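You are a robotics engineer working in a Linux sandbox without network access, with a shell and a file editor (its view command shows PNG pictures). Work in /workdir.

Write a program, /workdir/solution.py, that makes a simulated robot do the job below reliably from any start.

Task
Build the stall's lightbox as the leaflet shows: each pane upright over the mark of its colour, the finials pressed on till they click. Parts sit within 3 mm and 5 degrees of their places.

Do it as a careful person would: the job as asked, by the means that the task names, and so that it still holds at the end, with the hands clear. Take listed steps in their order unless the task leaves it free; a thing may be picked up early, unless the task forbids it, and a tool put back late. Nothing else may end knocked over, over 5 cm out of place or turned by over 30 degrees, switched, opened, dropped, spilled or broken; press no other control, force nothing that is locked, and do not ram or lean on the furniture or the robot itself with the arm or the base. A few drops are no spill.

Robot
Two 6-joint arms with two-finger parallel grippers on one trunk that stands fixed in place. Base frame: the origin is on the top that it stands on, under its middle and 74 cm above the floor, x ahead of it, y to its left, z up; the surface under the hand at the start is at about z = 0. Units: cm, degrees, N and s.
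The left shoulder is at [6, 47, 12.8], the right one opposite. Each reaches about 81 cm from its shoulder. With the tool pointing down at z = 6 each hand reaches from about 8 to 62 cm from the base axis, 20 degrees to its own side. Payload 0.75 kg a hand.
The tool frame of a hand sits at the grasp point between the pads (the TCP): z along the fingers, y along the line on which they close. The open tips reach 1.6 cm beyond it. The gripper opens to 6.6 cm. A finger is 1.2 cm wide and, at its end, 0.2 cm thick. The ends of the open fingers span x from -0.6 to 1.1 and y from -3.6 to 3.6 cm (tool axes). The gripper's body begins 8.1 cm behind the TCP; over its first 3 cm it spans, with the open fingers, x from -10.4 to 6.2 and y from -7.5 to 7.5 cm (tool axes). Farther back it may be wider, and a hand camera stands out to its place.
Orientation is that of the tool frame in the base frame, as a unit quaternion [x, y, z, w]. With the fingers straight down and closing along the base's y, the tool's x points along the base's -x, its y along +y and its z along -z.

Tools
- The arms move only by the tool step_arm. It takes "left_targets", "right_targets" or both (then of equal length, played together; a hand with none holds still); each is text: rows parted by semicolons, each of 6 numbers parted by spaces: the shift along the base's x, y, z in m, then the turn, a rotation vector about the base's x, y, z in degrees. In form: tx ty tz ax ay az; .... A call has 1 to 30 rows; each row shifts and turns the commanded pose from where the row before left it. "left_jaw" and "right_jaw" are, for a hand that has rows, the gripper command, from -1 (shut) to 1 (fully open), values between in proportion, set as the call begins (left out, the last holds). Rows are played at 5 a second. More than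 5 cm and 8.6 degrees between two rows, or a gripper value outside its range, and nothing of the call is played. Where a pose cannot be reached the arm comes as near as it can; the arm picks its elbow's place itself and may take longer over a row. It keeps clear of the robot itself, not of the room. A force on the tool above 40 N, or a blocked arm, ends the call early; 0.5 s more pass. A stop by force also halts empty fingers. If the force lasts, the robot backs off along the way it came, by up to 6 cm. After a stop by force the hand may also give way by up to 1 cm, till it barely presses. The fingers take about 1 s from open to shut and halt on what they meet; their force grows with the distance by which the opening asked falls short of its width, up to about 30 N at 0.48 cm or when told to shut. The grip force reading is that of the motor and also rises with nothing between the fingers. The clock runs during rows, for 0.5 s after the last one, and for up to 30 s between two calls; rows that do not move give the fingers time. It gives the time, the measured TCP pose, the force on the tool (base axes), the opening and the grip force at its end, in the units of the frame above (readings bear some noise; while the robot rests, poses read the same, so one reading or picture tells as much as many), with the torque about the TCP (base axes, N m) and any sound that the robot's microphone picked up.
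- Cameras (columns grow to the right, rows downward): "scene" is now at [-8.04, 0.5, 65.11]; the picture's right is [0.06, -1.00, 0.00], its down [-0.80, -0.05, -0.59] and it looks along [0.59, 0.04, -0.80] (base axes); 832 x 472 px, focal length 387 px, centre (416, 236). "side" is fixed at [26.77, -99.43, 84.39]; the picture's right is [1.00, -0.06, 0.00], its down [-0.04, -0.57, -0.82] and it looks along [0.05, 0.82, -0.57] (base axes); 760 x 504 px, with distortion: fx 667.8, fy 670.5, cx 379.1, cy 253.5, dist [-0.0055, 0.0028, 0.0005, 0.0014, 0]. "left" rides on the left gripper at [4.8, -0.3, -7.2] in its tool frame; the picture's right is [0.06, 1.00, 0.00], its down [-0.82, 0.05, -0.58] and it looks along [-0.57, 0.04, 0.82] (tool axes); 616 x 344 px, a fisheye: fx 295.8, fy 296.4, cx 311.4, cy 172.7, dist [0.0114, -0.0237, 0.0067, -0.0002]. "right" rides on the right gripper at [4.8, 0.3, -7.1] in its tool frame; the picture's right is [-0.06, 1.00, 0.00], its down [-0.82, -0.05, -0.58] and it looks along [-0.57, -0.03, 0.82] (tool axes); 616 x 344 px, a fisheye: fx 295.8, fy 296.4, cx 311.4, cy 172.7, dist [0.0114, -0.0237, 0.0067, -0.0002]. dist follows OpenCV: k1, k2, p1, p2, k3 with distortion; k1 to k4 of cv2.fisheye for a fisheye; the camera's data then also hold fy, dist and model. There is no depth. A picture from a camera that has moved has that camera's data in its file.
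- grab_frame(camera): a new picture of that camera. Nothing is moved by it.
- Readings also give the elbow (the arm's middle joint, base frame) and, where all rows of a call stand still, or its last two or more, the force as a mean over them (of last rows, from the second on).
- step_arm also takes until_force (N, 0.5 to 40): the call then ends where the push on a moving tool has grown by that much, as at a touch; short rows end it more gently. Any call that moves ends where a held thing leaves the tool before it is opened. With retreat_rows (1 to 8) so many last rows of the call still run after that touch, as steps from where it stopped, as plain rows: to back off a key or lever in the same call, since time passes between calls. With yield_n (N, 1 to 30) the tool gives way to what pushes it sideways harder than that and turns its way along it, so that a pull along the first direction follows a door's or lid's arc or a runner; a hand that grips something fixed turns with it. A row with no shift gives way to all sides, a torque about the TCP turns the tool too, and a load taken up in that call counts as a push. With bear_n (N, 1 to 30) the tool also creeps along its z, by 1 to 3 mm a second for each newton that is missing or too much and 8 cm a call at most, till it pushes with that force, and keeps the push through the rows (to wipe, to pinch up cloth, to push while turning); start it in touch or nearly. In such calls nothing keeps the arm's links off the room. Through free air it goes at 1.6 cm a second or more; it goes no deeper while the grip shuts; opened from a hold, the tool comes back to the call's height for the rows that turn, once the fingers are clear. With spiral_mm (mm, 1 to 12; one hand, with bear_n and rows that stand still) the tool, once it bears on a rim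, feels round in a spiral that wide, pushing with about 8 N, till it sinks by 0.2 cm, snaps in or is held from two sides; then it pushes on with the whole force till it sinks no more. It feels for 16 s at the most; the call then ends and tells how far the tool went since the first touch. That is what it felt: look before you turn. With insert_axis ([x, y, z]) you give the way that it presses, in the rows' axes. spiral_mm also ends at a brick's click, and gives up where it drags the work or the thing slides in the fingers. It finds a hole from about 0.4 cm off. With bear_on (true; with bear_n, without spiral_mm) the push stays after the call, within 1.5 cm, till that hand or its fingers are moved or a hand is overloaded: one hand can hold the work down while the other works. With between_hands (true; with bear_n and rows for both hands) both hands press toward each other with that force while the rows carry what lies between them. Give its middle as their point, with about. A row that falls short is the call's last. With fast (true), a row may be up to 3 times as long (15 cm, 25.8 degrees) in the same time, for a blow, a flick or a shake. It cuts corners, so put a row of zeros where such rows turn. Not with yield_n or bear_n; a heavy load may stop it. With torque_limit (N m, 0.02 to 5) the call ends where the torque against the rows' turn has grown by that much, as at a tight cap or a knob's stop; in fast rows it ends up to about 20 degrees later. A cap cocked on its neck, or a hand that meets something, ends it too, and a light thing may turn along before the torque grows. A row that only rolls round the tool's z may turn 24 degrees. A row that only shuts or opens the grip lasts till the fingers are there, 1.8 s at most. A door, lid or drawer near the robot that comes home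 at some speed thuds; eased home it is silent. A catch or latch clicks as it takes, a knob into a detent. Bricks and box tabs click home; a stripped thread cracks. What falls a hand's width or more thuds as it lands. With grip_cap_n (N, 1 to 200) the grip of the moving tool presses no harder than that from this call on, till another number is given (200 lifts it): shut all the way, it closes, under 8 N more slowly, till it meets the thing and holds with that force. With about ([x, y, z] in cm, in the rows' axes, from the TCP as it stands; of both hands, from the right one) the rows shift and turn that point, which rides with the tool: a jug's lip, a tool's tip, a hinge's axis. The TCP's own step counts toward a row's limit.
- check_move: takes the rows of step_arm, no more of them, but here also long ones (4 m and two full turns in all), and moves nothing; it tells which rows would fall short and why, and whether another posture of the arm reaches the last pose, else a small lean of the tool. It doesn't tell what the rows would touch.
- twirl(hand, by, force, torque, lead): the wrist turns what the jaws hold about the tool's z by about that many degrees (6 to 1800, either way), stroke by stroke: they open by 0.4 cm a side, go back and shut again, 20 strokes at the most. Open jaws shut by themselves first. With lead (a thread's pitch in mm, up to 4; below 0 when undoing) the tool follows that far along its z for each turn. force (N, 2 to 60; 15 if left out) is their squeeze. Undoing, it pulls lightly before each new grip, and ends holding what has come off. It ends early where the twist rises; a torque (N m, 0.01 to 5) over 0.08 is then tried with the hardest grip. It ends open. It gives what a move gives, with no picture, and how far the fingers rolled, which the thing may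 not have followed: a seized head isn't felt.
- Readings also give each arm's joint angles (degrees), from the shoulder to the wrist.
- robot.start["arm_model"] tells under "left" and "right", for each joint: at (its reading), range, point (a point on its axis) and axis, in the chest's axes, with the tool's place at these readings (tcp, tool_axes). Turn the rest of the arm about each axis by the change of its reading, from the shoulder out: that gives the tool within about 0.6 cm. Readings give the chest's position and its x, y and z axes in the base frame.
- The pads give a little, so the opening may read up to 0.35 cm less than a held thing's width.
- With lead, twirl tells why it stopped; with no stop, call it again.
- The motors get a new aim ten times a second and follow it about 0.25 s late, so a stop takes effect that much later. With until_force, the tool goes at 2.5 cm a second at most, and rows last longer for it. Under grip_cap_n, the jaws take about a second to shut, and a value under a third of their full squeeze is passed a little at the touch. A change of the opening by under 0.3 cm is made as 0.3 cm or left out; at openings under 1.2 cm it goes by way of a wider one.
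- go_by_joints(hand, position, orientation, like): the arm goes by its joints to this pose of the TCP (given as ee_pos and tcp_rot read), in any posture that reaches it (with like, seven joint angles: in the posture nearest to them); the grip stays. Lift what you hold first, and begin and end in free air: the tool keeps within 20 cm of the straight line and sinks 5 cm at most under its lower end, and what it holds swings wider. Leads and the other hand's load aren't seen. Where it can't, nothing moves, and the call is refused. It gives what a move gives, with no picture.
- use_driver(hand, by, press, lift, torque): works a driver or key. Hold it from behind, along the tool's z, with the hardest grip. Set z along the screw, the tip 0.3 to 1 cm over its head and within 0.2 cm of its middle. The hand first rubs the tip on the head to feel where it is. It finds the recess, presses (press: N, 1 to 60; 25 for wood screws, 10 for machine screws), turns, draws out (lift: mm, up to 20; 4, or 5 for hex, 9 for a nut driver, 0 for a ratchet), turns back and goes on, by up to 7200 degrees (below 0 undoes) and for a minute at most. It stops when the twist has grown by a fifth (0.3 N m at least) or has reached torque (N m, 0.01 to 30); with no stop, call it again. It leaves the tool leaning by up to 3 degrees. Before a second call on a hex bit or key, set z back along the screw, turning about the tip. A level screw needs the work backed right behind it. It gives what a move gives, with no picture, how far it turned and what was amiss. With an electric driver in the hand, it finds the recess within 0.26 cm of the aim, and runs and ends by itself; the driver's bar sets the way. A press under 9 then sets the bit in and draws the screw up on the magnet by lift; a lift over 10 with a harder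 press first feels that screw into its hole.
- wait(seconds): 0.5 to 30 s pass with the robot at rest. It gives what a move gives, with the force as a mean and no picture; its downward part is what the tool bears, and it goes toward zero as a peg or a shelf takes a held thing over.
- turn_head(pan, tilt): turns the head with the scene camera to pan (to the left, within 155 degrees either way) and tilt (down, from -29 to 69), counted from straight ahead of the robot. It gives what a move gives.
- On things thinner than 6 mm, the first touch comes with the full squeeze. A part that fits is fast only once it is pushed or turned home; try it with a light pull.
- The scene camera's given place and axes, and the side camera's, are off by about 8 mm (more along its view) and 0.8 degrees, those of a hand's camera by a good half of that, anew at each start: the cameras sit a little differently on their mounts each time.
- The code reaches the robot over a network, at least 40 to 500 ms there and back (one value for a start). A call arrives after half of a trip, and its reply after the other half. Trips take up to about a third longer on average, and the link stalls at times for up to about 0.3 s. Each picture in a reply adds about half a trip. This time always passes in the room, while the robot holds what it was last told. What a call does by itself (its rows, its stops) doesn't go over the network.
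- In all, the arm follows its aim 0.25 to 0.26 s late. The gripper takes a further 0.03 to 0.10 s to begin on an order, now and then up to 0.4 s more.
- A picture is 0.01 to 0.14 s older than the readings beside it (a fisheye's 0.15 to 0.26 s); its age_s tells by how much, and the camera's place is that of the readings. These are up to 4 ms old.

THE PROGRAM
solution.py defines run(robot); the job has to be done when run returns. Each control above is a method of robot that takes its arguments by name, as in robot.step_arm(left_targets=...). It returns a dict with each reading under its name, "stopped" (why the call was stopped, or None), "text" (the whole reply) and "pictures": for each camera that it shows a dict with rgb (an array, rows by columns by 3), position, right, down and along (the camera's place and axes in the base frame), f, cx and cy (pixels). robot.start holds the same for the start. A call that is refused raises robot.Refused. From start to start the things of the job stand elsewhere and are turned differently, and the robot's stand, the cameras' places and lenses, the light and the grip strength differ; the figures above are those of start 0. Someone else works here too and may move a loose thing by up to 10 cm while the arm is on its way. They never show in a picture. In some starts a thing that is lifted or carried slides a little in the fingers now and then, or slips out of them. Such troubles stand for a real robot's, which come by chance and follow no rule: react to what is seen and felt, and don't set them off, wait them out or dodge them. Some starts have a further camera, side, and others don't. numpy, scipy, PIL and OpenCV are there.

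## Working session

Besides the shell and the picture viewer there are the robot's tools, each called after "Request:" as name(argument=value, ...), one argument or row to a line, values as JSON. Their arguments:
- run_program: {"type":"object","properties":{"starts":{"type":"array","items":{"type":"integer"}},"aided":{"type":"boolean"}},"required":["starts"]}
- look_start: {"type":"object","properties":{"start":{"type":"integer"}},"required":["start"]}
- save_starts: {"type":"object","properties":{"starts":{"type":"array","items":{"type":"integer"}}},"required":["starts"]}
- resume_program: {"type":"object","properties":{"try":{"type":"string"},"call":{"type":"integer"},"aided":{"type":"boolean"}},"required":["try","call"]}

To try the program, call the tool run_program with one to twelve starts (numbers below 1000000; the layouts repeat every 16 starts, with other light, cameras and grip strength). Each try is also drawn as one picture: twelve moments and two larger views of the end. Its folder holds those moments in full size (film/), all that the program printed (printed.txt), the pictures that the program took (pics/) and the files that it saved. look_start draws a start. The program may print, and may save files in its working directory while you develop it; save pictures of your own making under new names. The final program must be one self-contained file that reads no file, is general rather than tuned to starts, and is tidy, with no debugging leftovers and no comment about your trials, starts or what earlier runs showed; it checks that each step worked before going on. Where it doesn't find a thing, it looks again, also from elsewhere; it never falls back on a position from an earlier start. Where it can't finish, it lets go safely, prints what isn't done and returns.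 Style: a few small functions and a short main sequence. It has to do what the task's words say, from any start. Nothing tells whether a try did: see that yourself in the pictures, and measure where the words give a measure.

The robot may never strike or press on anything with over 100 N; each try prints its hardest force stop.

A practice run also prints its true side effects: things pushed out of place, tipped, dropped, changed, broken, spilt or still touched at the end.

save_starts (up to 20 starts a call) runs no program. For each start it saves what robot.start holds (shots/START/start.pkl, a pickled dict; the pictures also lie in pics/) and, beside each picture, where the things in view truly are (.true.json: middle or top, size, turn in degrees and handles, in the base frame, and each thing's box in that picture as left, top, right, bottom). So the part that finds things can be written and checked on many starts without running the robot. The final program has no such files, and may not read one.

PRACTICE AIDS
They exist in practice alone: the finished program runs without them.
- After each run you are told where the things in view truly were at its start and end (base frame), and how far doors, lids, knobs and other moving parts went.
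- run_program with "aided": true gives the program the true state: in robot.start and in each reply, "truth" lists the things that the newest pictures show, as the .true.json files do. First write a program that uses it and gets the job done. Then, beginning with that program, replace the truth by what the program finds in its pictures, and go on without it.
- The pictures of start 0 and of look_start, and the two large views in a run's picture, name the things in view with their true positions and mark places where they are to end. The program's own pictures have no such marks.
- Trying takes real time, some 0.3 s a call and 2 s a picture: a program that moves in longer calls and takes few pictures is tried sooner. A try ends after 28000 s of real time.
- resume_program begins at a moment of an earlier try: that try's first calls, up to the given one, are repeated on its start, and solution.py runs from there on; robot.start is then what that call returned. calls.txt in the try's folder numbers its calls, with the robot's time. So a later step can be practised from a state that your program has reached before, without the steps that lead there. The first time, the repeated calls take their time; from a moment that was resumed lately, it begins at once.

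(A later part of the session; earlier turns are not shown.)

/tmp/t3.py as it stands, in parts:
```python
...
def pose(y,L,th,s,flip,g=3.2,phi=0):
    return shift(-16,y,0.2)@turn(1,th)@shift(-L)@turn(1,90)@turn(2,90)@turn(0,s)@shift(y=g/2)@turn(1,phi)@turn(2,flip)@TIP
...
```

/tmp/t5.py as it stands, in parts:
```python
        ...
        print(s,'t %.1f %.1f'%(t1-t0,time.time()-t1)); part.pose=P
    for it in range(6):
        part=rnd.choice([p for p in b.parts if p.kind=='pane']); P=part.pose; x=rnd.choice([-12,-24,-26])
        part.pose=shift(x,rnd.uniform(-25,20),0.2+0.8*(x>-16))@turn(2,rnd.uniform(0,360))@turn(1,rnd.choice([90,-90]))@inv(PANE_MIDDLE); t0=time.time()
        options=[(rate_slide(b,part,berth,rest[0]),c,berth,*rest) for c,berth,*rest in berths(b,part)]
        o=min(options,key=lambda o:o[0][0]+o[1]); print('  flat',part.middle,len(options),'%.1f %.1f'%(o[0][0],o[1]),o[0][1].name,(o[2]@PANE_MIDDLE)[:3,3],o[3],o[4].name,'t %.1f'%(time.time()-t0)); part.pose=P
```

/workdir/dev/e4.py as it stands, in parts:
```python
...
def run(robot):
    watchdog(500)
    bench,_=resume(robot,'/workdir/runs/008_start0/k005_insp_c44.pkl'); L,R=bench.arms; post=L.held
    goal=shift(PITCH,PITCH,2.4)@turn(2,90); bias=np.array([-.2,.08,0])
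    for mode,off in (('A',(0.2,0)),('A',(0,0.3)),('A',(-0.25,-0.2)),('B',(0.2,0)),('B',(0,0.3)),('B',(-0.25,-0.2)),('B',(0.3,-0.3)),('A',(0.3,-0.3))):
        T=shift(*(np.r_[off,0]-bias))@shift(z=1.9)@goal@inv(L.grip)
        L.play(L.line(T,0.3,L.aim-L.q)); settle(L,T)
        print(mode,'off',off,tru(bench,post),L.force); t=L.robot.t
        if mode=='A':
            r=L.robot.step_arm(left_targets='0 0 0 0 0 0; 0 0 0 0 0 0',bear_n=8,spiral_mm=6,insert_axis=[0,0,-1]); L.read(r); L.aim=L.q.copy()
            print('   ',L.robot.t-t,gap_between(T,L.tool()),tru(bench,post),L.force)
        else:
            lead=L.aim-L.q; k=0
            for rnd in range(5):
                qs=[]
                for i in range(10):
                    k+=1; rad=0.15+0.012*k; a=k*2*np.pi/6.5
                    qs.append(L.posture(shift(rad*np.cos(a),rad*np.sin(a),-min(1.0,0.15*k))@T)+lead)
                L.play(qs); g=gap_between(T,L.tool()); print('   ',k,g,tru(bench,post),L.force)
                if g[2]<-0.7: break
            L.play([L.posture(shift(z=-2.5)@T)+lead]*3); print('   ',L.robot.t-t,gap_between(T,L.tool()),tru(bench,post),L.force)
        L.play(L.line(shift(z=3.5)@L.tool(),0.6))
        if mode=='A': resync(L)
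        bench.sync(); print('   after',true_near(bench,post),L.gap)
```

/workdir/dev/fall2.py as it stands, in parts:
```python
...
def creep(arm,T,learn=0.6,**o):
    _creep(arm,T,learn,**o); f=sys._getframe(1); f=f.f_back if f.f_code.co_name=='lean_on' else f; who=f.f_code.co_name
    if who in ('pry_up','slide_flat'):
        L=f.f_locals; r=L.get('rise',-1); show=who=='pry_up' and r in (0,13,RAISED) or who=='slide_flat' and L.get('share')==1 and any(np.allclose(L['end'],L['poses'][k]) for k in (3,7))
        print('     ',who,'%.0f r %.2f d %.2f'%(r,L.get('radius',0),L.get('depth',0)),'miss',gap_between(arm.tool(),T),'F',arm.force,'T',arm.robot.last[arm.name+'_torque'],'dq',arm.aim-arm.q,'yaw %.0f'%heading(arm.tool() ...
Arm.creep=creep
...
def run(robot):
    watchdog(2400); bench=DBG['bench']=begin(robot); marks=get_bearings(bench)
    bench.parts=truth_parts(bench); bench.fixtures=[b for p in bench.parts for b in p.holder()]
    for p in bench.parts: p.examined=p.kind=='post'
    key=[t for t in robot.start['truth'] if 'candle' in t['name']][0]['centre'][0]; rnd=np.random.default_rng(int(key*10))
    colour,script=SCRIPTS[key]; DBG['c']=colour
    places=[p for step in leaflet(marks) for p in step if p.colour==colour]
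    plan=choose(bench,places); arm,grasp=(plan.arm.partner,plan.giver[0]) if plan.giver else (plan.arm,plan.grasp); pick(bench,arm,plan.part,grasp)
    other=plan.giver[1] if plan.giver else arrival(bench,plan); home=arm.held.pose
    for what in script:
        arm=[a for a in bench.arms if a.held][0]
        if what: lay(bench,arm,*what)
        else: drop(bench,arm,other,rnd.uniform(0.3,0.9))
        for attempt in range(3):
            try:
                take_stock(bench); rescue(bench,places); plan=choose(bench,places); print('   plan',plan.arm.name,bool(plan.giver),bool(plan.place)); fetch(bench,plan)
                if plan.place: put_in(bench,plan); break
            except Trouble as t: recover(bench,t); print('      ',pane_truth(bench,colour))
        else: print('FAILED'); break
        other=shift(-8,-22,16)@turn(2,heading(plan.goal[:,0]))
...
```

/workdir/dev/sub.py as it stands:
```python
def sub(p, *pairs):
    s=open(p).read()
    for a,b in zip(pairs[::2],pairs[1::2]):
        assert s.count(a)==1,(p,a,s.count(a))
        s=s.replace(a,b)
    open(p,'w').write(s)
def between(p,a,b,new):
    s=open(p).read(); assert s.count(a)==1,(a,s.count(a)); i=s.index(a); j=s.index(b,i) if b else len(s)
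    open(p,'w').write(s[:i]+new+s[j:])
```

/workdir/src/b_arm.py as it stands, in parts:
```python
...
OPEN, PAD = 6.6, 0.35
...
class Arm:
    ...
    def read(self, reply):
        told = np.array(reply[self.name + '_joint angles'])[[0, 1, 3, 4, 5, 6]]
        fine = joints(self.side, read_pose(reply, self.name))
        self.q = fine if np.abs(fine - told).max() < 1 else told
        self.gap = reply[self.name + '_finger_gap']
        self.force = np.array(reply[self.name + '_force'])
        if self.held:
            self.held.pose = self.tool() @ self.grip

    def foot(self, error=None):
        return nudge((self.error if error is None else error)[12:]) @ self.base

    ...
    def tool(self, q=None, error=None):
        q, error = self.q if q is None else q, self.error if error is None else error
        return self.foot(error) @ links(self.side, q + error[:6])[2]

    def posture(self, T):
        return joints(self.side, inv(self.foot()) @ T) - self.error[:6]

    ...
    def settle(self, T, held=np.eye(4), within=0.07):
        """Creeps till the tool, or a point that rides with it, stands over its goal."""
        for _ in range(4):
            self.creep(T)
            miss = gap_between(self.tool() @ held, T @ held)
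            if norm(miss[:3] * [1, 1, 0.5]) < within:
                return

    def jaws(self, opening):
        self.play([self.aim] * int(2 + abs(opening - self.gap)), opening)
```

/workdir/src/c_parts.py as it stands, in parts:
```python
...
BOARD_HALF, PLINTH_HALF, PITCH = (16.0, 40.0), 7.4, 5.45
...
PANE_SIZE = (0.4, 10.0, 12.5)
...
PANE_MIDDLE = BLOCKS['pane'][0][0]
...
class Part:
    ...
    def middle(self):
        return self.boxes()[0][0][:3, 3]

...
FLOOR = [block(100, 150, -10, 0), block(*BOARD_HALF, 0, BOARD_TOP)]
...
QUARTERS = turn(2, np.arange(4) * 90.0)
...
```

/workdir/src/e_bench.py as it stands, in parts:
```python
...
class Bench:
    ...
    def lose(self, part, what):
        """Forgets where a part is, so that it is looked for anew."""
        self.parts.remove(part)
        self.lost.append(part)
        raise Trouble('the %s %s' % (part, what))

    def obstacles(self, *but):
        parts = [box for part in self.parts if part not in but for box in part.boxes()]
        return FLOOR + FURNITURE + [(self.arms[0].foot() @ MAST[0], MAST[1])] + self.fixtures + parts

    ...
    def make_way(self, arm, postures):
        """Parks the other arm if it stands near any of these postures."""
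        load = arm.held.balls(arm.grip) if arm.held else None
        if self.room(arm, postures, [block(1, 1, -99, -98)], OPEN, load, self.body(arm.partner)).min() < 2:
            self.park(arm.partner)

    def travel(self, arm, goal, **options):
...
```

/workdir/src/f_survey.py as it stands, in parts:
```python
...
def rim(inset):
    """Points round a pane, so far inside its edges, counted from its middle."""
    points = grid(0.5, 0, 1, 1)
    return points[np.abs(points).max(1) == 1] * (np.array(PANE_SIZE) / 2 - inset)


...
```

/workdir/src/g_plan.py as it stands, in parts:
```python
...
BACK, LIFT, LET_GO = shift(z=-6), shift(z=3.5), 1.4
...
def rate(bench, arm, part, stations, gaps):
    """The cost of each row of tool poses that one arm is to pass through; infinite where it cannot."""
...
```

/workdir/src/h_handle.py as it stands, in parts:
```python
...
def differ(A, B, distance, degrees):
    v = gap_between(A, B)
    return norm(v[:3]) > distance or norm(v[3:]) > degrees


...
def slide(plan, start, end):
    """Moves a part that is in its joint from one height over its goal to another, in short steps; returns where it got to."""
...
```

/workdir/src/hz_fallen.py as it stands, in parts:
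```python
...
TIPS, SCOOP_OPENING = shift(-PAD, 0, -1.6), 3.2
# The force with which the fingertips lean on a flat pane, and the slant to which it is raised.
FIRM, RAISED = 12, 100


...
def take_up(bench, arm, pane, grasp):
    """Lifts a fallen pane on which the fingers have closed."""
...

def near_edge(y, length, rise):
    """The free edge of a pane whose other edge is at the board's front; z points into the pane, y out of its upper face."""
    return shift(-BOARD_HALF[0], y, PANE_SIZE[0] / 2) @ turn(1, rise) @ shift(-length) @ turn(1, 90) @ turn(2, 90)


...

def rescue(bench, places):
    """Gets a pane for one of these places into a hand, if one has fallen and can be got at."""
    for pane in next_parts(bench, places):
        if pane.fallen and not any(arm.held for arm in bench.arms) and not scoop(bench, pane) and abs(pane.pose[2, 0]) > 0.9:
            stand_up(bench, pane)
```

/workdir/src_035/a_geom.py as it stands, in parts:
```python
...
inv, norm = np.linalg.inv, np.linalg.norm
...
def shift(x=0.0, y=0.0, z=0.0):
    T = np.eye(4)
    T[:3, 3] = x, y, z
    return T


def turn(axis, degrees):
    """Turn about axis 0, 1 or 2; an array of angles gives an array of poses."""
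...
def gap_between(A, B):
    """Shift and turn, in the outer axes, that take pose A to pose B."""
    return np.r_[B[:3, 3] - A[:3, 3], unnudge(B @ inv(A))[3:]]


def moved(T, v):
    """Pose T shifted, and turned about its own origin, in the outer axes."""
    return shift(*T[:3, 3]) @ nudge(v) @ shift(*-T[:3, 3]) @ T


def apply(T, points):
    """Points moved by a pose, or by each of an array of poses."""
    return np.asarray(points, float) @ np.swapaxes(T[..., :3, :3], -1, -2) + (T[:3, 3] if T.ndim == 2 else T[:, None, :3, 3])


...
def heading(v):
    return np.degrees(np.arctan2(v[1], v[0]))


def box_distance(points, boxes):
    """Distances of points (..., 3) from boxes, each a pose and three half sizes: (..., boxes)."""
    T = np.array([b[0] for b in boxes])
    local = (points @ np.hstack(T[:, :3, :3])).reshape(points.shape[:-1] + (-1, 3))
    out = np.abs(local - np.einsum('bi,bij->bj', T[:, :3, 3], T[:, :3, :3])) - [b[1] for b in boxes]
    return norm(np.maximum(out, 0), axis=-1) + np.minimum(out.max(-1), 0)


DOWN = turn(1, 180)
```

```bash
cd /workdir; for s in 3 4 5; do echo == $s; sed -e 's/ T \[[^]]*\]//' -e 's/ dq \[[^]]*\]//' runs/041_start$s/printed.txt | awk -v s=$s '(s!=3||NR>75)' | grep -v 'slide_flat -1.*yaw -\?[0-9]* $' | cut -c1-190 ; done
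```

```text
== 3
      pry_up 100 r 9.73 d 0.61 miss [-0.05 -0.2   0.18  0.01 -0.9   0.88] F [ 2.6  2.2 -0.2] yaw 179 [-15.4 -21.2   4.5] yaw 179 tilt 90 [0.0, 9.0]
      pry_up 100 r 9.73 d 0.61 miss [ 0.07 -0.06 -0.06 -0.35 -0.6   0.41] F [1.8 1.3 0. ] yaw 180 [-17.  -21.1   0.9] yaw 178 tilt 90 [0.0, 1.7]
Setback: the yellow pane is not in the fingers.
       [-17.  -21.1   0.9] yaw 178 tilt 90 [0.0, 1.7]
   find #172 yellow pane 1.28 [-16.9  -21.07   0.86] [-0.15 -0.    0.99]
   find_foot #177 [-16.94 -21.1    0.87] up [0.03 1.   0.01] | [-17.  -21.1   0.9] yaw 178 tilt 90 [0.0, 1.7]
   scoop #177 False
      slide_flat -1 r 0.00 d 1.06 miss [-0.56 -0.39  0.22 -1.73  1.04 -0.06] F [ 4.6 -0.9 10.4] yaw 88 [-22.7 -21.1   0.2] yaw 167 tilt 90 [0.0, 0.4]
      slide_flat -1 r 0.00 d 1.09 miss [-0.25 -0.84 -0.   -2.56  0.51 -0.04] F [1.1 4.8 9. ] yaw 90 [-23.  -21.6   0.2] yaw 167 tilt 90 [0.0, 0.4]
   slide_flat #196 right to [-22.85 -22.     2.67] | [-21.  -21.4   0.2] yaw -180 tilt 90 [0.0, 0.4]
 [4] #200 stand_up yellow pane true [-21.  -21.4   0.2] yaw -180 tilt 90 | est-true [ 0.06  0.01 -0.14] yaw -109.8 tilt 89.5 fit 0.99/245 moved [ 0.    0.04 -0.02  0.05  0.03  0.22]
      pry_up -1 r 0.00 d 0.90 miss [-0.07  0.01 -0.38  0.01  0.34  0.48] F [-3.6 -4.2 16.8] yaw 180 
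      pry_up -1 r 10.64 d 0.90 miss [ 0.03 -0.1  -0.13 -0.07  0.07 -0.21] F [-0.5  1.6 -0.3] yaw -180 
      pry_up -1 r 10.26 d 0.90 miss [-0.    0.01 -0.03  0.12 -0.01 -0.07] F [-1.4  0.6  1. ] yaw -180 
      pry_up -1 r 9.88 d 0.90 miss [ 0.05  0.05  0.04  0.18 -0.07 -0.06] F [-1.5  0.5  0.1] yaw -180 
      pry_up -1 r 9.50 d 0.90 miss [ 0.39 -0.07  0.07 -0.17 -0.32 -0.38] F [-3.   1.4 -0.8] yaw -180 
      pry_up 0 r 9.90 d 0.90 miss [-0.03 -0.19  0.07 -0.46 -0.47 -0.61] F [-3.1 -0.8 -0.1] yaw -180 [-21.  -21.4   0.2] yaw -180 tilt 90 [0.0, 0.4]
      pry_up 3 r 9.89 d 1.12 miss [-0.05 -0.22  0.13 -0.62 -0.81 -1.03] F [-8.   0.5 -1.7] yaw -179 
      pry_up 7 r 9.85 d 1.22 miss [-0.01 -0.21  0.23 -0.61 -1.18 -1.23] F [-8.4  0.1 -1.7] yaw -179 
      pry_up 13 r 9.85 d 1.30 miss [ 0.04 -0.22  0.42 -0.16 -1.24 -0.86] F [-9.2 -2.2 -1.2] yaw -179 [-20.9 -21.4   1.2] yaw -180 tilt 90 [0.0, 2.3]
      pry_up 20 r 9.85 d 1.30 miss [ 0.17 -0.21  0.51 -0.31 -1.06 -0.73] F [-9.4 -1.   0.3] yaw -179 
      pry_up 28 r 9.88 d 1.30 miss [ 0.26 -0.23  0.64 -0.31 -1.39 -0.9 ] F [-9.7 -1.2  2.3] yaw -179 
      pry_up 35 r 9.89 d 1.30 miss [ 0.39 -0.25  0.64  0.05 -1.59 -0.92] F [-9.1 -2.1  3.3] yaw -179 
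      pry_up 42 r 9.93 d 1.30 miss [ 0.46 -0.24  0.66 -0.53 -1.63 -0.7 ] F [-8.2 -1.1  3.2] yaw -179 
      pry_up 49 r 9.91 d 1.30 miss [ 0.87 -0.31  1.02  0.28 -2.14 -1.11] F [-11.1  -3.9   7.2] yaw -179 
      pry_up 56 r 9.88 d 1.28 miss [ 1.07 -0.34  0.95  0.14 -2.35 -1.17] F [-10.6  -4.2  10.1] yaw -179 
      pry_up 64 r 9.87 d 1.23 miss [ 1.2  -0.39  0.88  0.36 -2.79 -0.96] F [-10.8  -5.5  12.6] yaw -179 
      pry_up 71 r 9.83 d 1.12 miss [ 1.1  -0.44  0.6  -0.32 -2.54 -0.94] F [-9.9 -4.9 16. ] yaw -179 
      pry_up 78 r 9.79 d 0.96 miss [ 0.97 -0.45  0.36 -0.53 -2.19 -0.23] F [-6.4 -5.  17.5] yaw -179 
      pry_up 86 r 9.77 d 0.80 miss [ 0.53 -0.44  0.13 -0.75 -1.65  0.51] F [-4.4 -3.4 20. ] yaw 180 
      pry_up 93 r 9.76 d 0.60 miss [ 0.3  -0.42  0.04 -0.93 -1.24  0.93] F [-2.2 -0.9 11.4] yaw 180 
      pry_up 100 r 9.76 d 0.61 miss [ 0.19 -0.42  0.01 -0.83 -0.86  1.37] F [ 0.2 -0.3 13.4] yaw 179 [-15.4 -21.1   5. ] yaw 0 tilt 90 [0.0, 10.0]
      pry_up 100 r 9.76 d 0.58 miss [ 0.05 -0.1   0.22  0.2  -0.77  0.69] F [ 0.2 -0.6 -1.2] yaw 179 [-14.4 -21.2   4.4] yaw -1 tilt 90 [0.0, 8.8]
      pry_up 100 r 9.76 d 0.58 miss [ 0.1  -0.1   0.27  0.42 -1.02  0.81] F [ 2.4  1.8 -1. ] yaw 179 [-15.6 -21.2   4.5] yaw -1 tilt 90 [0.0, 9.0]
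      pry_up 100 r 9.76 d 0.58 miss [ 0.09 -0.06  0.08  0.22 -0.86  0.43] F [2.3 2.4 0.1] yaw 180 [-16.7 -21.3   0.9] yaw -1 tilt 90 [0.0, 1.8]
Setback: the yellow pane is not in the fingers.
       [-16.7 -21.3   0.9] yaw -1 tilt 90 [0.0, 1.8]
FAILED
== 4
 [1] #26 close_on pink pane true [  9.7 -19.    7.1] yaw -90 tilt 2 | est-true [-0.07 -0.1  -0.09] yaw -0.5 tilt 1.7 fit 0.83/166 moved [-0.24 -0.03 -0.03 -0.08  1.67  0.28]
   close_on #31 left gap 0.32 tip [-0.   -1.07  7.6 ] skew -0
DROP pink pane from [-24.8   12.13   7.28] -> [-25.5  13.2   0.2] yaw -118 tilt 90 [0.0, 0.4]
   find #41 pink pane 1.04 [-25.29  13.2    0.27] [-0.01 -0.01 -1.  ]
   find_foot #45 [-25.32  13.23   0.19] up [ 0.89 -0.47 -0.  ] | [-25.5  13.2   0.2] yaw -118 tilt 90 [0.0, 0.4]
   scoop #45 False
      slide_flat -1 r 0.00 d 0.35 miss [ 0.19  0.21 -0.    0.53 -0.36 -0.33] F [-3.5  1.6  8.8] yaw 63 [-24.7  13.    0.2] yaw -118 tilt 90 [0.0, 0.4]
      slide_flat -1 r 0.00 d 0.76 miss [-0.14  0.7  -0.01  1.21 -0.16 -0.21] F [ 0.7 -3.3  5.3] yaw 90 [-25.3  16.2   0.2] yaw -104 tilt 90 [0.0, 0.4]
   slide_flat #60 left to [-25.35  18.     1.99] | [-23.3  16.4   0.2] yaw -104 tilt 90 [0.0, 0.4]
 [2] #64 stand_up pink pane true [-23.3  16.4   0.2] yaw -104 tilt 90 | est-true [0.22 0.08 0.09] yaw -154.3 tilt 90.2 fit 0.27/78 moved [ -0.59   0.1    0.14  -0.06   0.26 -14.79]
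Setback: the pink pane has not come along.
       [-23.3  16.4   0.2] yaw -104 tilt 90 [0.0, 0.4]
   find #69 pink pane 1.22 [-23.02  16.41   0.1 ] [-0.01 -0.01 -1.  ]
   find_foot #73 [-23.06  16.37   0.14] up [ 0.97 -0.25 -0.  ] | [-23.3  16.4   0.2] yaw -104 tilt 90 [0.0, 0.4]
   scoop #73 False
      slide_flat -1 r 0.00 d 0.37 miss [-0.11  0.25 -0.08  1.3   0.28 -0.38] F [ 0.1 -0.7  1.7] yaw 76 [-24.4  16.2   0.2] yaw -104 tilt 90 [0.0, 0.4]
      slide_flat -1 r 0.00 d 0.72 miss [-0.24  0.52 -0.02  1.44  0.53  1.4 ] F [ 3.5 -1.2 13.2] yaw 89 [-24.9  16.7   0.2] yaw -101 tilt 90 [0.0, 0.4]
   slide_flat #88 left to [-25.35  18.     1.94] | [-23.   17.    0.2] yaw -100 tilt 90 [0.0, 0.4]
 [3] #92 stand_up pink pane true [-23.   17.    0.2] yaw -100 tilt 90 | est-true [ 0.82  0.12 -1.22] yaw 155.6 tilt 95.5 fit 0.58/123 moved [ 0.4   0.28 -0.53  1.89  5.31 -5.47]
      pry_up -1 r 0.00 d 0.90 miss [-0.06 -0.18 -0.33 -0.09  0.17 -0.  ] F [-4.3  6.3 22.2] yaw -0 
      pry_up -1 r 13.13 d 0.90 miss [ 0.07  0.11 -0.25  0.55 -0.33  0.06] F [ 0.1 -0.7  0. ] yaw 0 
      pry_up -1 r 12.76 d 0.90 miss [ 0.42  0.13 -0.17  0.42 -0.32  0.61] F [-8.2  3.4 21.9] yaw -0 
      pry_up -1 r 12.38 d 0.90 miss [ 0.75  0.24 -0.18  0.64 -0.57  0.74] F [-11.9   6.   23.9] yaw -0 
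      pry_up -1 r 12.00 d 0.90 miss [ 1.04  0.41 -0.18  0.98 -0.98  1.07] F [-15.4   3.9  24.7] yaw -1 
      pry_up 0 r 13.07 d 0.90 miss [-0.08  0.48 -0.2   0.95 -1.05  1.56] F [-9.6  0.4 13.2] yaw -1 [-22.9  16.8   0.2] yaw -98 tilt 90 [0.0, 0.4]
      pry_up 3 r 13.02 d 0.96 miss [-0.86  0.29 -0.1   0.73 -0.21  0.24] F [-0.6 -0.9 -1.7] yaw 0 
      pry_up 7 r 12.17 d 1.25 miss [-1.18  0.09  0.04  0.55 -0.08 -0.32] F [ 0.8  0.2 -1.3] yaw 1 
      pry_up 13 r 11.00 d 1.30 miss [-1.06 -0.06  0.31  0.49 -0.25 -0.04] F [-0.3  0.1 -1.8] yaw 0 [-22.9  16.7   0.2] yaw -98 tilt 90 [0.0, 0.4]
Setback: the pink pane has slipped off the fingertip.
       [-22.9  16.7   0.2] yaw -98 tilt 90 [0.0, 0.4]
   find #115 pink pane 1.21 [-22.56  16.65   0.14] [-0.   -0.01 -1.  ]
   find_foot #119 [-22.66  16.67   0.13] up [ 0.99 -0.14 -0.  ] | [-22.9  16.7   0.2] yaw -98 tilt 90 [0.0, 0.4]
   scoop #119 False
      slide_flat -1 r 0.00 d 0.59 miss [-0.25  0.35 -0.    1.35  0.67 -0.09] F [ 3.6 -0.7  8.5] yaw 82 [-24.2  16.4   0.2] yaw -98 tilt 90 [0.0, 0.4]
      slide_flat -1 r 0.00 d 0.80 miss [-0.22  0.57  0.02  1.44  0.41  1.05] F [ 1.3 -2.8  6.7] yaw 89 [-24.6  17.1   0.2] yaw -95 tilt 90 [0.0, 0.4]
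   slide_flat #135 left to [-25.35  18.     1.93] | [-22.7  17.2   0.2] yaw -95 tilt 90 [0.0, 0.4]
 [4] #139 stand_up pink pane true [-22.7  17.2   0.2] yaw -95 tilt 90 | est-true [ 0.06  0.04 -0.09] yaw 165.5 tilt 90.7 fit 0.57/127 moved [ 0.01  0.18  0.12 -0.67  0.1  -1.55]
      pry_up -1 r 0.00 d 0.90 miss [ 0.14 -0.12 -0.3  -0.22  0.06  0.21] F [-5.9  8.4 27.4] yaw -0 
      pry_up -1 r 13.59 d 0.90 miss [ 0.1  -0.02  0.04 -0.37  0.26  0.1 ] F [-2.4  1.6  7.3] yaw -0 
      pry_up -1 r 13.06 d 0.90 miss [-0.04  0.06 -0.08  0.26 -0.08  0.24] F [-0.8 -1.4 -1.9] yaw -0 
      pry_up -1 r 12.53 d 0.90 miss [ 0.33  0.07  0.07  0.18 -0.24  0.56] F [-7.3  3.7 17.2] yaw -0 
      pry_up -1 r 12.00 d 0.90 miss [ 0.52  0.34  0.04  0.76 -0.98  0.53] F [-6.4 -4.7 -1.1] yaw -0 
      pry_up 0 r 12.56 d 0.90 miss [-0.04  0.38  0.06  0.72 -0.98  0.69] F [-11.4   2.9  12.9] yaw -0 [-22.4  16.8   0.2] yaw -92 tilt 90 [0.0, 0.4]
      pry_up 3 r 12.54 d 0.92 miss [-0.23  0.69  0.01  1.63 -1.03  0.68] F [-7.7 -2.2 -1.9] yaw -0 
      pry_up 7 r 12.35 d 1.03 miss [-0.06  0.75  0.    1.9  -1.17  0.91] F [-9.2 -3.3 -1.1] yaw -0 
      pry_up 13 r 12.33 d 1.10 miss [-0.06  0.73  0.08  1.81 -1.33  0.71] F [-11.1  -3.7   0.4] yaw -0 [-22.1  16.6   1.6] yaw -90 tilt 103 [0.0, 3.2]
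      pry_up 20 r 12.30 d 1.13 miss [ 0.04  0.71  0.18  1.99 -1.32  0.68] F [-10.3  -3.5   1.4] yaw -0 
      pry_up 28 r 12.32 d 1.17 miss [ 0.1   0.68  0.31  2.07 -1.54  0.38] F [-9.9 -3.3  4.1] yaw -0 
      pry_up 35 r 12.32 d 1.21 miss [ 0.2   0.66  0.47  1.8  -1.63  0.32] F [-11.2  -3.3   6. ] yaw -0 
      pry_up 42 r 12.28 d 1.19 miss [ 0.48  0.6   0.89  1.11 -2.47  0.54] F [-13.9  -1.9   8.1] yaw -1 
      pry_up 49 r 12.17 d 1.10 miss [-0.25  0.09  1.05  0.38 -1.22 -0.31] F [-2.1  0.4 -0.7] yaw 0 
      pry_up 56 r 11.27 d 1.30 miss [-0.41 -0.1   1.4   0.16 -0.84 -0.31] F [-1.   1.2  0.3] yaw 0 
Setback: the pink pane has slipped off the fingertip.
   #166 t=288  ['heard: thud']
       [-22.8  16.8   0.2] yaw -90 tilt 90 [0.0, 0.4]
FAILED
== 5
 [1] #26 close_on orange pane true [ -1.8 -32.5   7.1] yaw -90 tilt 2 | est-true [ 0.04  0.16 -0.08] yaw 4.1 tilt 0.8 fit 0.65/105 moved [-0.06  0.03 -0.06 -0.34  0.7   0.36]
   close_on #33 right gap 0.32 tip [0.   2.67 7.6 ] skew 0
DROP orange pane from [-25.07  -8.11   7.35] -> [-25.9  -7.9   0.2] yaw -93 tilt 90 [0.0, 0.4]
   find #44 orange pane 1.16 [-25.42  -7.94  -0.16] [-0.    0.01 -1.  ]
   find_foot #48 [-25.51  -7.94  -0.02] up [ 1.   -0.06 -0.  ] | [-25.9  -7.9   0.2] yaw -93 tilt 90 [0.0, 0.4]
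   scoop #48 False
      slide_flat -1 r 0.00 d 0.71 miss [ 0.42  0.45 -0.03  1.24  0.21  0.35] F [-1.4  0.   4.6] yaw -4 [-25.   -8.5   0.2] yaw -94 tilt 90 [0.0, 0.4]
      slide_flat -1 r 0.00 d 1.30 miss [ 0.05  0.47 -0.01  2.73  2.1   0.1 ] F [ 0.  -3.4  5.9] yaw 90 [-26.5  15.8   0.2] yaw -29 tilt 90 [0.0, 0.4]
   slide_flat #77 left to [-22.85  18.     1.78] | [-23.5  15.5   0.2] yaw -31 tilt 90 [0.0, 0.4]
 [2] #81 stand_up orange pane true [-23.5  15.5   0.2] yaw -31 tilt 90 | est-true [ 2.15  3.05 -0.17] yaw 119.7 tilt 89.8 fit 0.05/12 moved [ 0.11  0.2  -0.17 -0.16  0.17  1.36]
Setback: the orange pane has not come along.
       [-23.5  15.5   0.2] yaw -31 tilt 90 [0.0, 0.4]
   find #86 orange pane 1.26 [-23.19  15.43   0.05] [-0. -0. -1.]
   find_foot #90 [-23.22  15.39   0.06] up [ 0.51  0.86 -0.  ] | [-23.5  15.5   0.2] yaw -31 tilt 90 [0.0, 0.4]
   scoop #90 False
      slide_flat -1 r 0.00 d 0.70 miss [-0.64  0.29  0.04  0.89  1.03  0.08] F [ 3.9  5.7 21.7] yaw 59 [-24.   15.1   0.2] yaw -30 tilt 90 [0.0, 0.4]
      slide_flat -1 r 0.00 d 0.98 miss [-0.21  1.23 -0.02  2.6   1.46  0.33] F [ 1.1 -5.6 12. ] yaw 90 [-25.4  19.8   0.2] yaw -16 tilt 90 [0.0, 0.4]
   slide_flat #108 left to [-22.85  22.     1.86] | [-22.5  20.3   0.2] yaw -16 tilt 90 [0.0, 0.4]
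 [3] #112 stand_up orange pane true [-22.5  20.3   0.2] yaw -16 tilt 90 | est-true [ 0.85  0.18 -0.01] yaw -152.0 tilt 90.5 fit 0.19/49 moved [-1.27 -0.5   0.05 -0.13  1.34 -7.22]
Setback: the orange pane has not come along.
       [-22.5  20.3   0.2] yaw -16 tilt 90 [0.0, 0.4]
   find #117 orange pane 1.33 [-22.26  20.2    0.05] [ 0.01 -0.01 -1.  ]
   find_foot #121 [-22.31  20.21   0.06] up [ 0.28  0.96 -0.  ] | [-22.5  20.3   0.2] yaw -16 tilt 90 [0.0, 0.4]
   scoop #121 False
      slide_flat -1 r 0.00 d 0.53 miss [-0.38  0.38 -0.06  1.49  0.88  0.18] F [ 3.2 -1.3  7.4] yaw 74 [-24.1  19.8   0.2] yaw -16 tilt 90 [0.0, 0.4]
      slide_flat -1 r 0.00 d 0.20 miss [-0.14  0.03  0.02  0.    0.57 -0.18] F [ 0.3  5.4 13.4] yaw 90 [-24.4  14.    0.2] yaw -1 tilt 90 [0.0, 0.4]
   slide_flat #139 left to [-22.85  14.     1.86] | [-21.1  13.6   0.2] yaw 0 tilt 90 [0.0, 0.4]
 [4] #143 stand_up orange pane true [-21.1  13.6   0.2] yaw 0 tilt 90 | est-true [ 0.11  0.05 -0.29] yaw 3.9 tilt 90.0 fit 0.92/234 moved [-0.1   0.02 -0.03  0.01  0.35 -0.34]
      pry_up -1 r 0.00 d 0.90 miss [-0.05 -0.13 -0.23 -0.19  0.37  0.17] F [-2.4  4.6 16.3] yaw -0 
      pry_up -1 r 10.69 d 0.90 miss [ 0.03 -0.02 -0.17  0.05 -0.13  0.14] F [-0.7 -1.9 -0.4] yaw -0 
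      pry_up -1 r 10.29 d 0.90 miss [ 0.26 -0.03  0.09 -0.03 -0.21  0.18] F [-4.8  2.7  8.7] yaw -0 
      pry_up -1 r 9.90 d 0.90 miss [ 0.13  0.13  0.08  0.35 -0.2   0.09] F [-0.4 -0.7 -0.9] yaw 0 
      pry_up -1 r 9.50 d 0.90 miss [ 0.45  0.17  0.04  0.54 -0.44  0.46] F [-3.5 -1.9 -2. ] yaw -0 
      pry_up 0 r 9.96 d 0.90 miss [ 0.01  0.18  0.08  0.43 -0.52  0.6 ] F [-5.3  4.7  8.7] yaw -0 [-21.   13.6   0.2] yaw 0 tilt 90 [0.0, 0.4]
      pry_up 3 r 9.99 d 1.07 miss [-0.07  0.18  0.26  0.28 -0.82  0.74] F [-7.4  1.3 -1.7] yaw -1 
      pry_up 7 r 9.93 d 1.18 miss [-0.01  0.21  0.33  0.39 -1.13  0.53] F [-7.9  0.8 -2. ] yaw -0 
      pry_up 13 r 9.93 d 1.30 miss [ 0.07  0.2   0.48  0.41 -1.18  0.79] F [-10.1   0.9   0.3] yaw -1 [-21.   13.5   1.1] yaw 0 tilt 90 [0.0, 2.2]
      pry_up 20 r 9.93 d 1.30 miss [ 0.19  0.22  0.6   0.2  -1.35  0.65] F [-9.7  1.   1.4] yaw -1 
      pry_up 28 r 9.97 d 1.30 miss [ 0.24  0.24  0.6   0.36 -1.23  0.8 ] F [-9.6  1.3  2.1] yaw -1 
      pry_up 35 r 9.96 d 1.30 miss [ 0.41  0.25  0.75  0.19 -1.54  0.85] F [-10.3   3.    3.2] yaw -1 
      pry_up 42 r 9.96 d 1.30 miss [ 0.53  0.23  0.72  0.75 -1.43  0.83] F [-9.8  2.6  4.8] yaw -1 
      pry_up 49 r 9.96 d 1.30 miss [ 0.98  0.33  1.14 -0.11 -2.2   1.01] F [-11.9   4.1   7.6] yaw -1 
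      pry_up 56 r 9.92 d 1.26 miss [ 1.23  0.38  1.13  0.02 -2.33  1.18] F [-11.4   5.5  11.3] yaw -1 
      pry_up 64 r 9.89 d 1.17 miss [ 1.41  0.42  1.   -0.09 -2.34  0.98] F [-11.6   4.9  14.7] yaw -1 
      pry_up 71 r 9.86 d 1.01 miss [ 1.25  0.48  0.63  0.35 -2.28  0.7 ] F [-10.1   5.9  16. ] yaw -1 
      pry_up 78 r 9.86 d 0.85 miss [ 0.87  0.5   0.34  0.67 -1.94  0.08] F [-5.5  5.3 16.2] yaw -0 
      pry_up 86 r 9.82 d 0.73 miss [ 0.5   0.5   0.14  1.22 -1.29 -0.66] F [-2.6  1.5 16.7] yaw -0 
      pry_up 93 r 9.77 d 0.60 miss [ 0.37  0.5   0.05  1.02 -1.04 -0.88] F [-1.3  0.3 14.7] yaw 0 
      pry_up 100 r 9.74 d 0.54 miss [ 0.17  0.5  -0.01  1.14 -0.86 -1.56] F [ 0.1 -0.5 16.1] yaw 1 [-15.4  13.2   5. ] yaw -180 tilt 90 [0.0, 9.9]
      pry_up 100 r 9.74 d 0.44 miss [ 0.05  0.19  0.19  0.16 -0.6  -0.72] F [ 0.1  0.3 -1.6] yaw 1 [-14.3  13.3   4.4] yaw -180 tilt 90 [0.0, 8.9]
      pry_up 100 r 9.74 d 0.44 miss [ 0.18  0.12  0.37 -0.26 -0.56 -0.62] F [ 2.  -1.4  0. ] yaw 1 [-15.6  13.3   4.5] yaw -179 tilt 90 [0.0, 9.0]
      pry_up 100 r 9.74 d 0.44 miss [ 0.11  0.02  0.22  0.23 -0.63 -0.4 ] F [ 1.5 -1.1 -0.4] yaw 0 [-17.2  13.3   0.8] yaw 180 tilt 90 [0.0, 1.7]
Setback: the orange pane is not in the fingers.
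       [-17.2  13.3   0.8] yaw 180 tilt 90 [0.0, 1.7]
FAILED
```

```bash
cd /workdir; cat > /tmp/ed.py <<'EOF'
exec(open('/workdir/dev/sub.py').read())
sub('src/b_arm.py', """        self.force = np.array(reply[self.name + '_force'])
""", """        self.force, self.torque = np.array(reply[self.name + '_force']), np.array(reply[self.name + '_torque'])
""")
p='src/hz_fallen.py'
sub(p, '''# The force with which the fingertips lean on a flat pane, and the slant to which it is raised.
FIRM, RAISED = 12, 100
''', '''# The force with which the fingertips lean on a flat pane, their opening while it is raised, and its slant then.
FIRM, PRY_OPENING, RAISED = 11, 2.0, 100
''')
between(p, 'def near_edge(', 'def rescue(', '''def near_edge(y, rise, width=PANE_SIZE[1]):
    """The free edge of a pane whose other edge is at the board's front; z points into the pane, y out of its upper face."""
    return shift(-BOARD_HALF[0], y, PANE_SIZE[0] / 2) @ turn(1, rise) @ shift(-width) @ turn(1, 90) @ turn(2, 90)


def prying(y, rise, flip, width=PANE_SIZE[1]):
    """The tool with the tip of its lower finger on that edge."""
    return near_edge(y, rise, width) @ turn(0, 65 - 0.3 * rise) @ shift(y=PRY_OPENING / 2) @ turn(2, flip) @ TIPS


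def berths(bench, pane):
    """Where a flat pane can be raised, with a long edge at the board's front: the cost, its pose there, the hand and its flip."""
    for arm, aside, flip in itertools.product(bench.arms, range(12, 25, 2), (0, 180)):
        y = arm.foot()[1, 3] + arm.side * aside
        stations = [shift(-1, 0, 0.4) @ prying(y, rise, flip)[None] for rise in np.linspace(0, RAISED, 5)]
        cost = rate(bench, arm, pane, stations, [PRY_OPENING] * 5)[0]
        for yaw in (90, -90) if np.isfinite(cost) else ():
            lie = turn(2, yaw) @ turn(1, -90 * np.sign(pane.pose[2, 0])) @ inv(PANE_MIDDLE)
            yield cost, shift(-BOARD_HALF[0] - PANE_SIZE[1] / 2, y, PANE_SIZE[0] / 2) @ lie, arm, flip


def slide_way(pane, berth):
    """Level moves that bring a flat pane off the board, along its front and up to a berth there."""
    start, end = pane.middle[:2], (berth @ PANE_MIDDLE)[:2, 3]
    yaw, out = (heading(berth[:, 2]) - heading(pane.pose[:, 2]) + 180) % 360 - 180, -BOARD_HALF[0] - 9.3
    corners = np.array([[*start, 0], [out, start[1], 0], [out, end[1], yaw], [end[0] + 0.3, end[1], yaw]])
    return np.array([shift(x, y) @ turn(2, a) @ shift(*-start)
                     for x, y, a in np.linspace(corners[:-1], corners[1:], 4, axis=1).reshape(-1, 3)])


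def rate_slide(bench, pane, berth):
    """The cost of sliding a flat pane to a berth with both fingertips near its free edge, the hand for it, and its poses.

    A pane turns more readily while it is on its way.
    """
    way = slide_way(pane, berth)
    spot = shift(*pane.middle + 0.2 * Z) @ turn(2, -heading(way[-1, :, 0])) @ shift(-2.7)
    at = way[:, None] @ spot @ (turn(1, np.arange(-20, 21, 20.0))[:, None] @ QUARTERS[::2]).reshape(-1, 4, 4) @ DOWN @ TIPS
    costs = [rate(bench, arm, pane, list(at), [OPEN] * len(at)) + 20 * (1 + at[0, :, 2, 2]) for arm in bench.arms]
    k, g = np.unravel_index(np.argmin(costs), np.shape(costs))
    snags = box_distance(apply(way @ pane.pose @ PANE_MIDDLE, rim(0)), bench.obstacles(pane)[len(FLOOR):]).min((1, 2)) < 0.5
    x, y, _, _, _, yaw = np.abs(gap_between(pane.pose @ PANE_MIDDLE, berth @ PANE_MIDDLE))
    return costs[k][g] + snags.sum() + (x + y) / 20 + yaw / 60 + max(yaw / 4 - y, 0) / 4, bench.arms[k], at[:, g]


def lean_on(arm, T, way, depth):
    """Moves the tool while it is aimed so far past a thing that it touches; returns how far would make the push firm."""
    arm.creep(T, learn=0, lean=depth * way)
    return np.clip(depth + (FIRM + arm.force @ way) / 40, 0.2, 1.2)


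def slide_flat(bench, arm, poses):
    """Leans on a flat pane and takes it along through these poses; the hand rolls till both fingertips bear."""
    bench.make_way(arm, arm.posture(poses))
    bench.travel(arm, arm.posture(poses[0] @ BACK), opening=OPEN)
    arm.at_work, depth, roll = True, 0.4, 0
    arm.settle(shift(z=0.8) @ poses[0], within=0.15)
    arm.creep(shift(z=-0.3) @ poses[0], learn=0)
    for start, end in zip(poses, poses[1:]):
        v, axis = gap_between(start, end), np.cross(Z, start[:3, 1])
        for share in np.linspace(0, 1, int(np.ceil(norm(v / [1.5, 1.5, 1, 1, 1, 8]) - 0.01)) + 1)[1:]:
            roll = np.clip(roll + 4 * arm.torque @ axis, -6, 6)
            T = moved(moved(start, share * v), np.r_[0, 0, arm.tool()[2, 3] - start[2, 3], roll * axis])
            depth = lean_on(arm, T, -Z, depth)
    arm.creep(arm.tool() @ BACK, learn=0)
    arm.at_work = False


def touch_edge(bench, arm, pane, flip):
    """Feels for the table in front of a flat pane and pushes the pane against the board; returns how high the table seems."""
    y, free = pane.middle[1], PANE_SIZE[1] / 2 - BOARD_HALF[0] - pane.middle[0]
    start = prying(y, 0, flip, free + 1.4)
    bench.make_way(arm, arm.posture(np.array([prying(y, rise, flip) for rise in (0, RAISED / 2, RAISED)])))
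    bench.travel(arm, arm.posture(start @ BACK), opening=PRY_OPENING)
    arm.at_work = True
    arm.settle(shift(z=0.7) @ start, within=0.15)
    arm.creep(shift(z=-0.5) @ start, learn=0)
    table = shift(z=arm.tool()[2, 3] - start[2, 3] + 0.1)
    arm.settle(table @ start)
    for width in np.linspace(free + 0.7, PANE_SIZE[1] - 0.5, 4):
        arm.creep(table @ prying(y, 0, flip, width), learn=0.6 * (width > PANE_SIZE[1] + 0.5))
    return table


def pry_up(bench, arm, pane, berth, flip):
    """Swings a flat pane up on one fingertip till it tips onto the other finger, and takes it."""
    y, tip = pane.middle[1], apply(inv(TIPS) @ turn(2, flip), -PRY_OPENING / 2 * Y)
    table, depth = touch_edge(bench, arm, pane, flip), 0.9
    for rise in (0, 3, 7, *np.linspace(14, RAISED, 11)):
        width = norm(apply(inv(table @ near_edge(y, 0, 0)) @ arm.tool(), tip)[1:])
        if width < PANE_SIZE[1] - 1.3:
            bench.lose(pane, 'has slipped off the fingertip')
        depth = lean_on(arm, table @ prying(y, rise, flip, width), near_edge(y, rise)[:3, 2], depth)
    eased = table @ prying(y, RAISED, flip, width + 0.45)
    arm.creep(eased, learn=0)
    arm.creep(shift(*2.3 * near_edge(y, RAISED + 12)[:3, 2]) @ eased, learn=0)
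    arm.jaws(0)
    grasp = near_edge((berth @ PANE_MIDDLE)[1, 3], 0) @ shift(z=2.2) @ turn(2, flip) @ TIPS
    take_up(bench, arm, pane, inv(berth) @ grasp)


def stand_up(bench, pane):
    """Raises a flat pane that lies at a berth; any other is first slid to one."""
    options = sorted(berths(bench, pane), key=lambda option: option[0])
    for _, berth, arm, flip in options:
        if pane.middle[2] < 0.45 and not differ(berth @ PANE_MIDDLE, pane.pose @ PANE_MIDDLE, 2.2, 8):
            return pry_up(bench, arm, pane, berth, flip)
    slides = [(*rate_slide(bench, pane, berth), cost, berth) for cost, berth, _, _ in options]
    cost, arm, poses, _, berth = min(slides, key=lambda slide: slide[0] + slide[3], default=[np.inf] * 5)
    if np.isfinite(cost):
        slide_flat(bench, arm, poses)
        pane.pose = berth
        bench.lose(pane, 'still lies flat')


''')
sub('dev/fall2.py',"if who in ('pry_up','slide_flat'):","if who in ('pry_up','slide_flat','touch_edge'):","L.get('radius',0)","L.get('width',0)","'dq',arm.aim-arm.q,","'roll %.1f'%L.get('roll',0),","r in (0,13,RAISED)","r in (0,RAISED)","range(3)","range(5)")
sub('/tmp/t5.py','rate_slide(b,part,berth,rest[0])','rate_slide(b,part,berth)',"o[3],o[4].name,","o[3].name,","for it in range(6)","for it in range(10)")
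EOF
python3 /tmp/ed.py; dev/mk.sh; time python3 /tmp/t5.py; dev/mk.sh dev/draw.py dev/dbg.py dev/fall2.py
```

```text
[[  0.     0.87   0.5  -25.41]
 [  1.     0.    -0.    -0.35]
 [ -0.     0.5   -0.87   2.39]
 [  0.     0.     0.     1.  ]]
0.20119500160217285
  flat [-24.    17.77   0.2 ] 6 2.6 0.4 left [-21.   22.    0.2] left t 0.1
  flat [-12.    -5.95   1.  ] 6 inf 1.3 left [-21.   18.    0.2] left t 0.1
  flat [-24.    -0.27   0.2 ] 6 3.8 0.4 left [-21.   22.    0.2] left t 0.1
  flat [-26.   -10.16   0.2 ] 6 4.0 0.4 left [-21.   22.    0.2] left t 0.1
  flat [-12.    -4.59   1.  ] 6 inf 1.3 left [-21.   18.    0.2] left t 0.1
  flat [-26.  -13.2   0.2] 6 inf 1.3 left [-21.   18.    0.2] left t 0.1
  flat [-12.    -3.17   1.  ] 6 inf 1.3 left [-21.   18.    0.2] left t 0.1
  flat [-12.    -0.64   1.  ] 6 6.2 0.4 left [-21.   22.    0.2] left t 0.1
  flat [-12.    18.65   1.  ] 14 9.0 0.4 left [-21.   22.    0.2] left t 0.1
  flat [-24.     9.95   0.2 ] 6 2.0 0.4 left [-21.   22.    0.2] left t 0.1
  flat [-26.   -23.22   0.2 ] 10 inf 0.9 left [-21.   19.    0.2] left t 0.1
  flat [-24.     3.86   0.2 ] 10 6.5 0.4 left [-21.   23.    0.2] left t 0.1
  flat [-24.  -13.3   0.2] 10 inf 0.9 left [-21.   19.    0.2] left t 0.1
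  flat [-26.     8.89   0.2 ] 14 8.4 0.4 left [-21.   23.    0.2] left t 0.2
  flat [-26.     5.75   0.2 ] 14 3.1 0.4 left [-21.   23.    0.2] left t 0.1
  flat [-24.   -16.39   0.2 ] 10 inf 0.9 left [-21.   19.    0.2] left t 0.1
  flat [-26.    13.76   0.2 ] 10 2.5 0.3 left [-21.   25.    0.2] left t 0.1
  flat [-24.   -24.68   0.2 ] 10 inf 0.9 left [-21.   19.    0.2] left t 0.1
  flat [-26.   12.6   0.2] 10 1.5 0.4 left [-21.   23.    0.2] left t 0.1
  flat [-26.    11.23   0.2 ] 10 4.9 0.3 left [-21.   27.    0.2] left t 0.2
Traceback (most recent call last):
  File "/tmp/t5.py", line 23, in <module>
    o=min(options,key=lambda o:o[0][0]+o[1]); print('  flat',part.middle,len(options),'%.1f %.1f'%(o[0][0],o[1]),o[0][1].name,(o[2]@PANE_MIDDLE)[:3,3],o[3].name,'t %.1f'%(time.time()-t0)); part.pose=P
ValueError: min() iterable argument is empty

real	0m3.285s
user	0m3.036s
sys	0m0.172s
```

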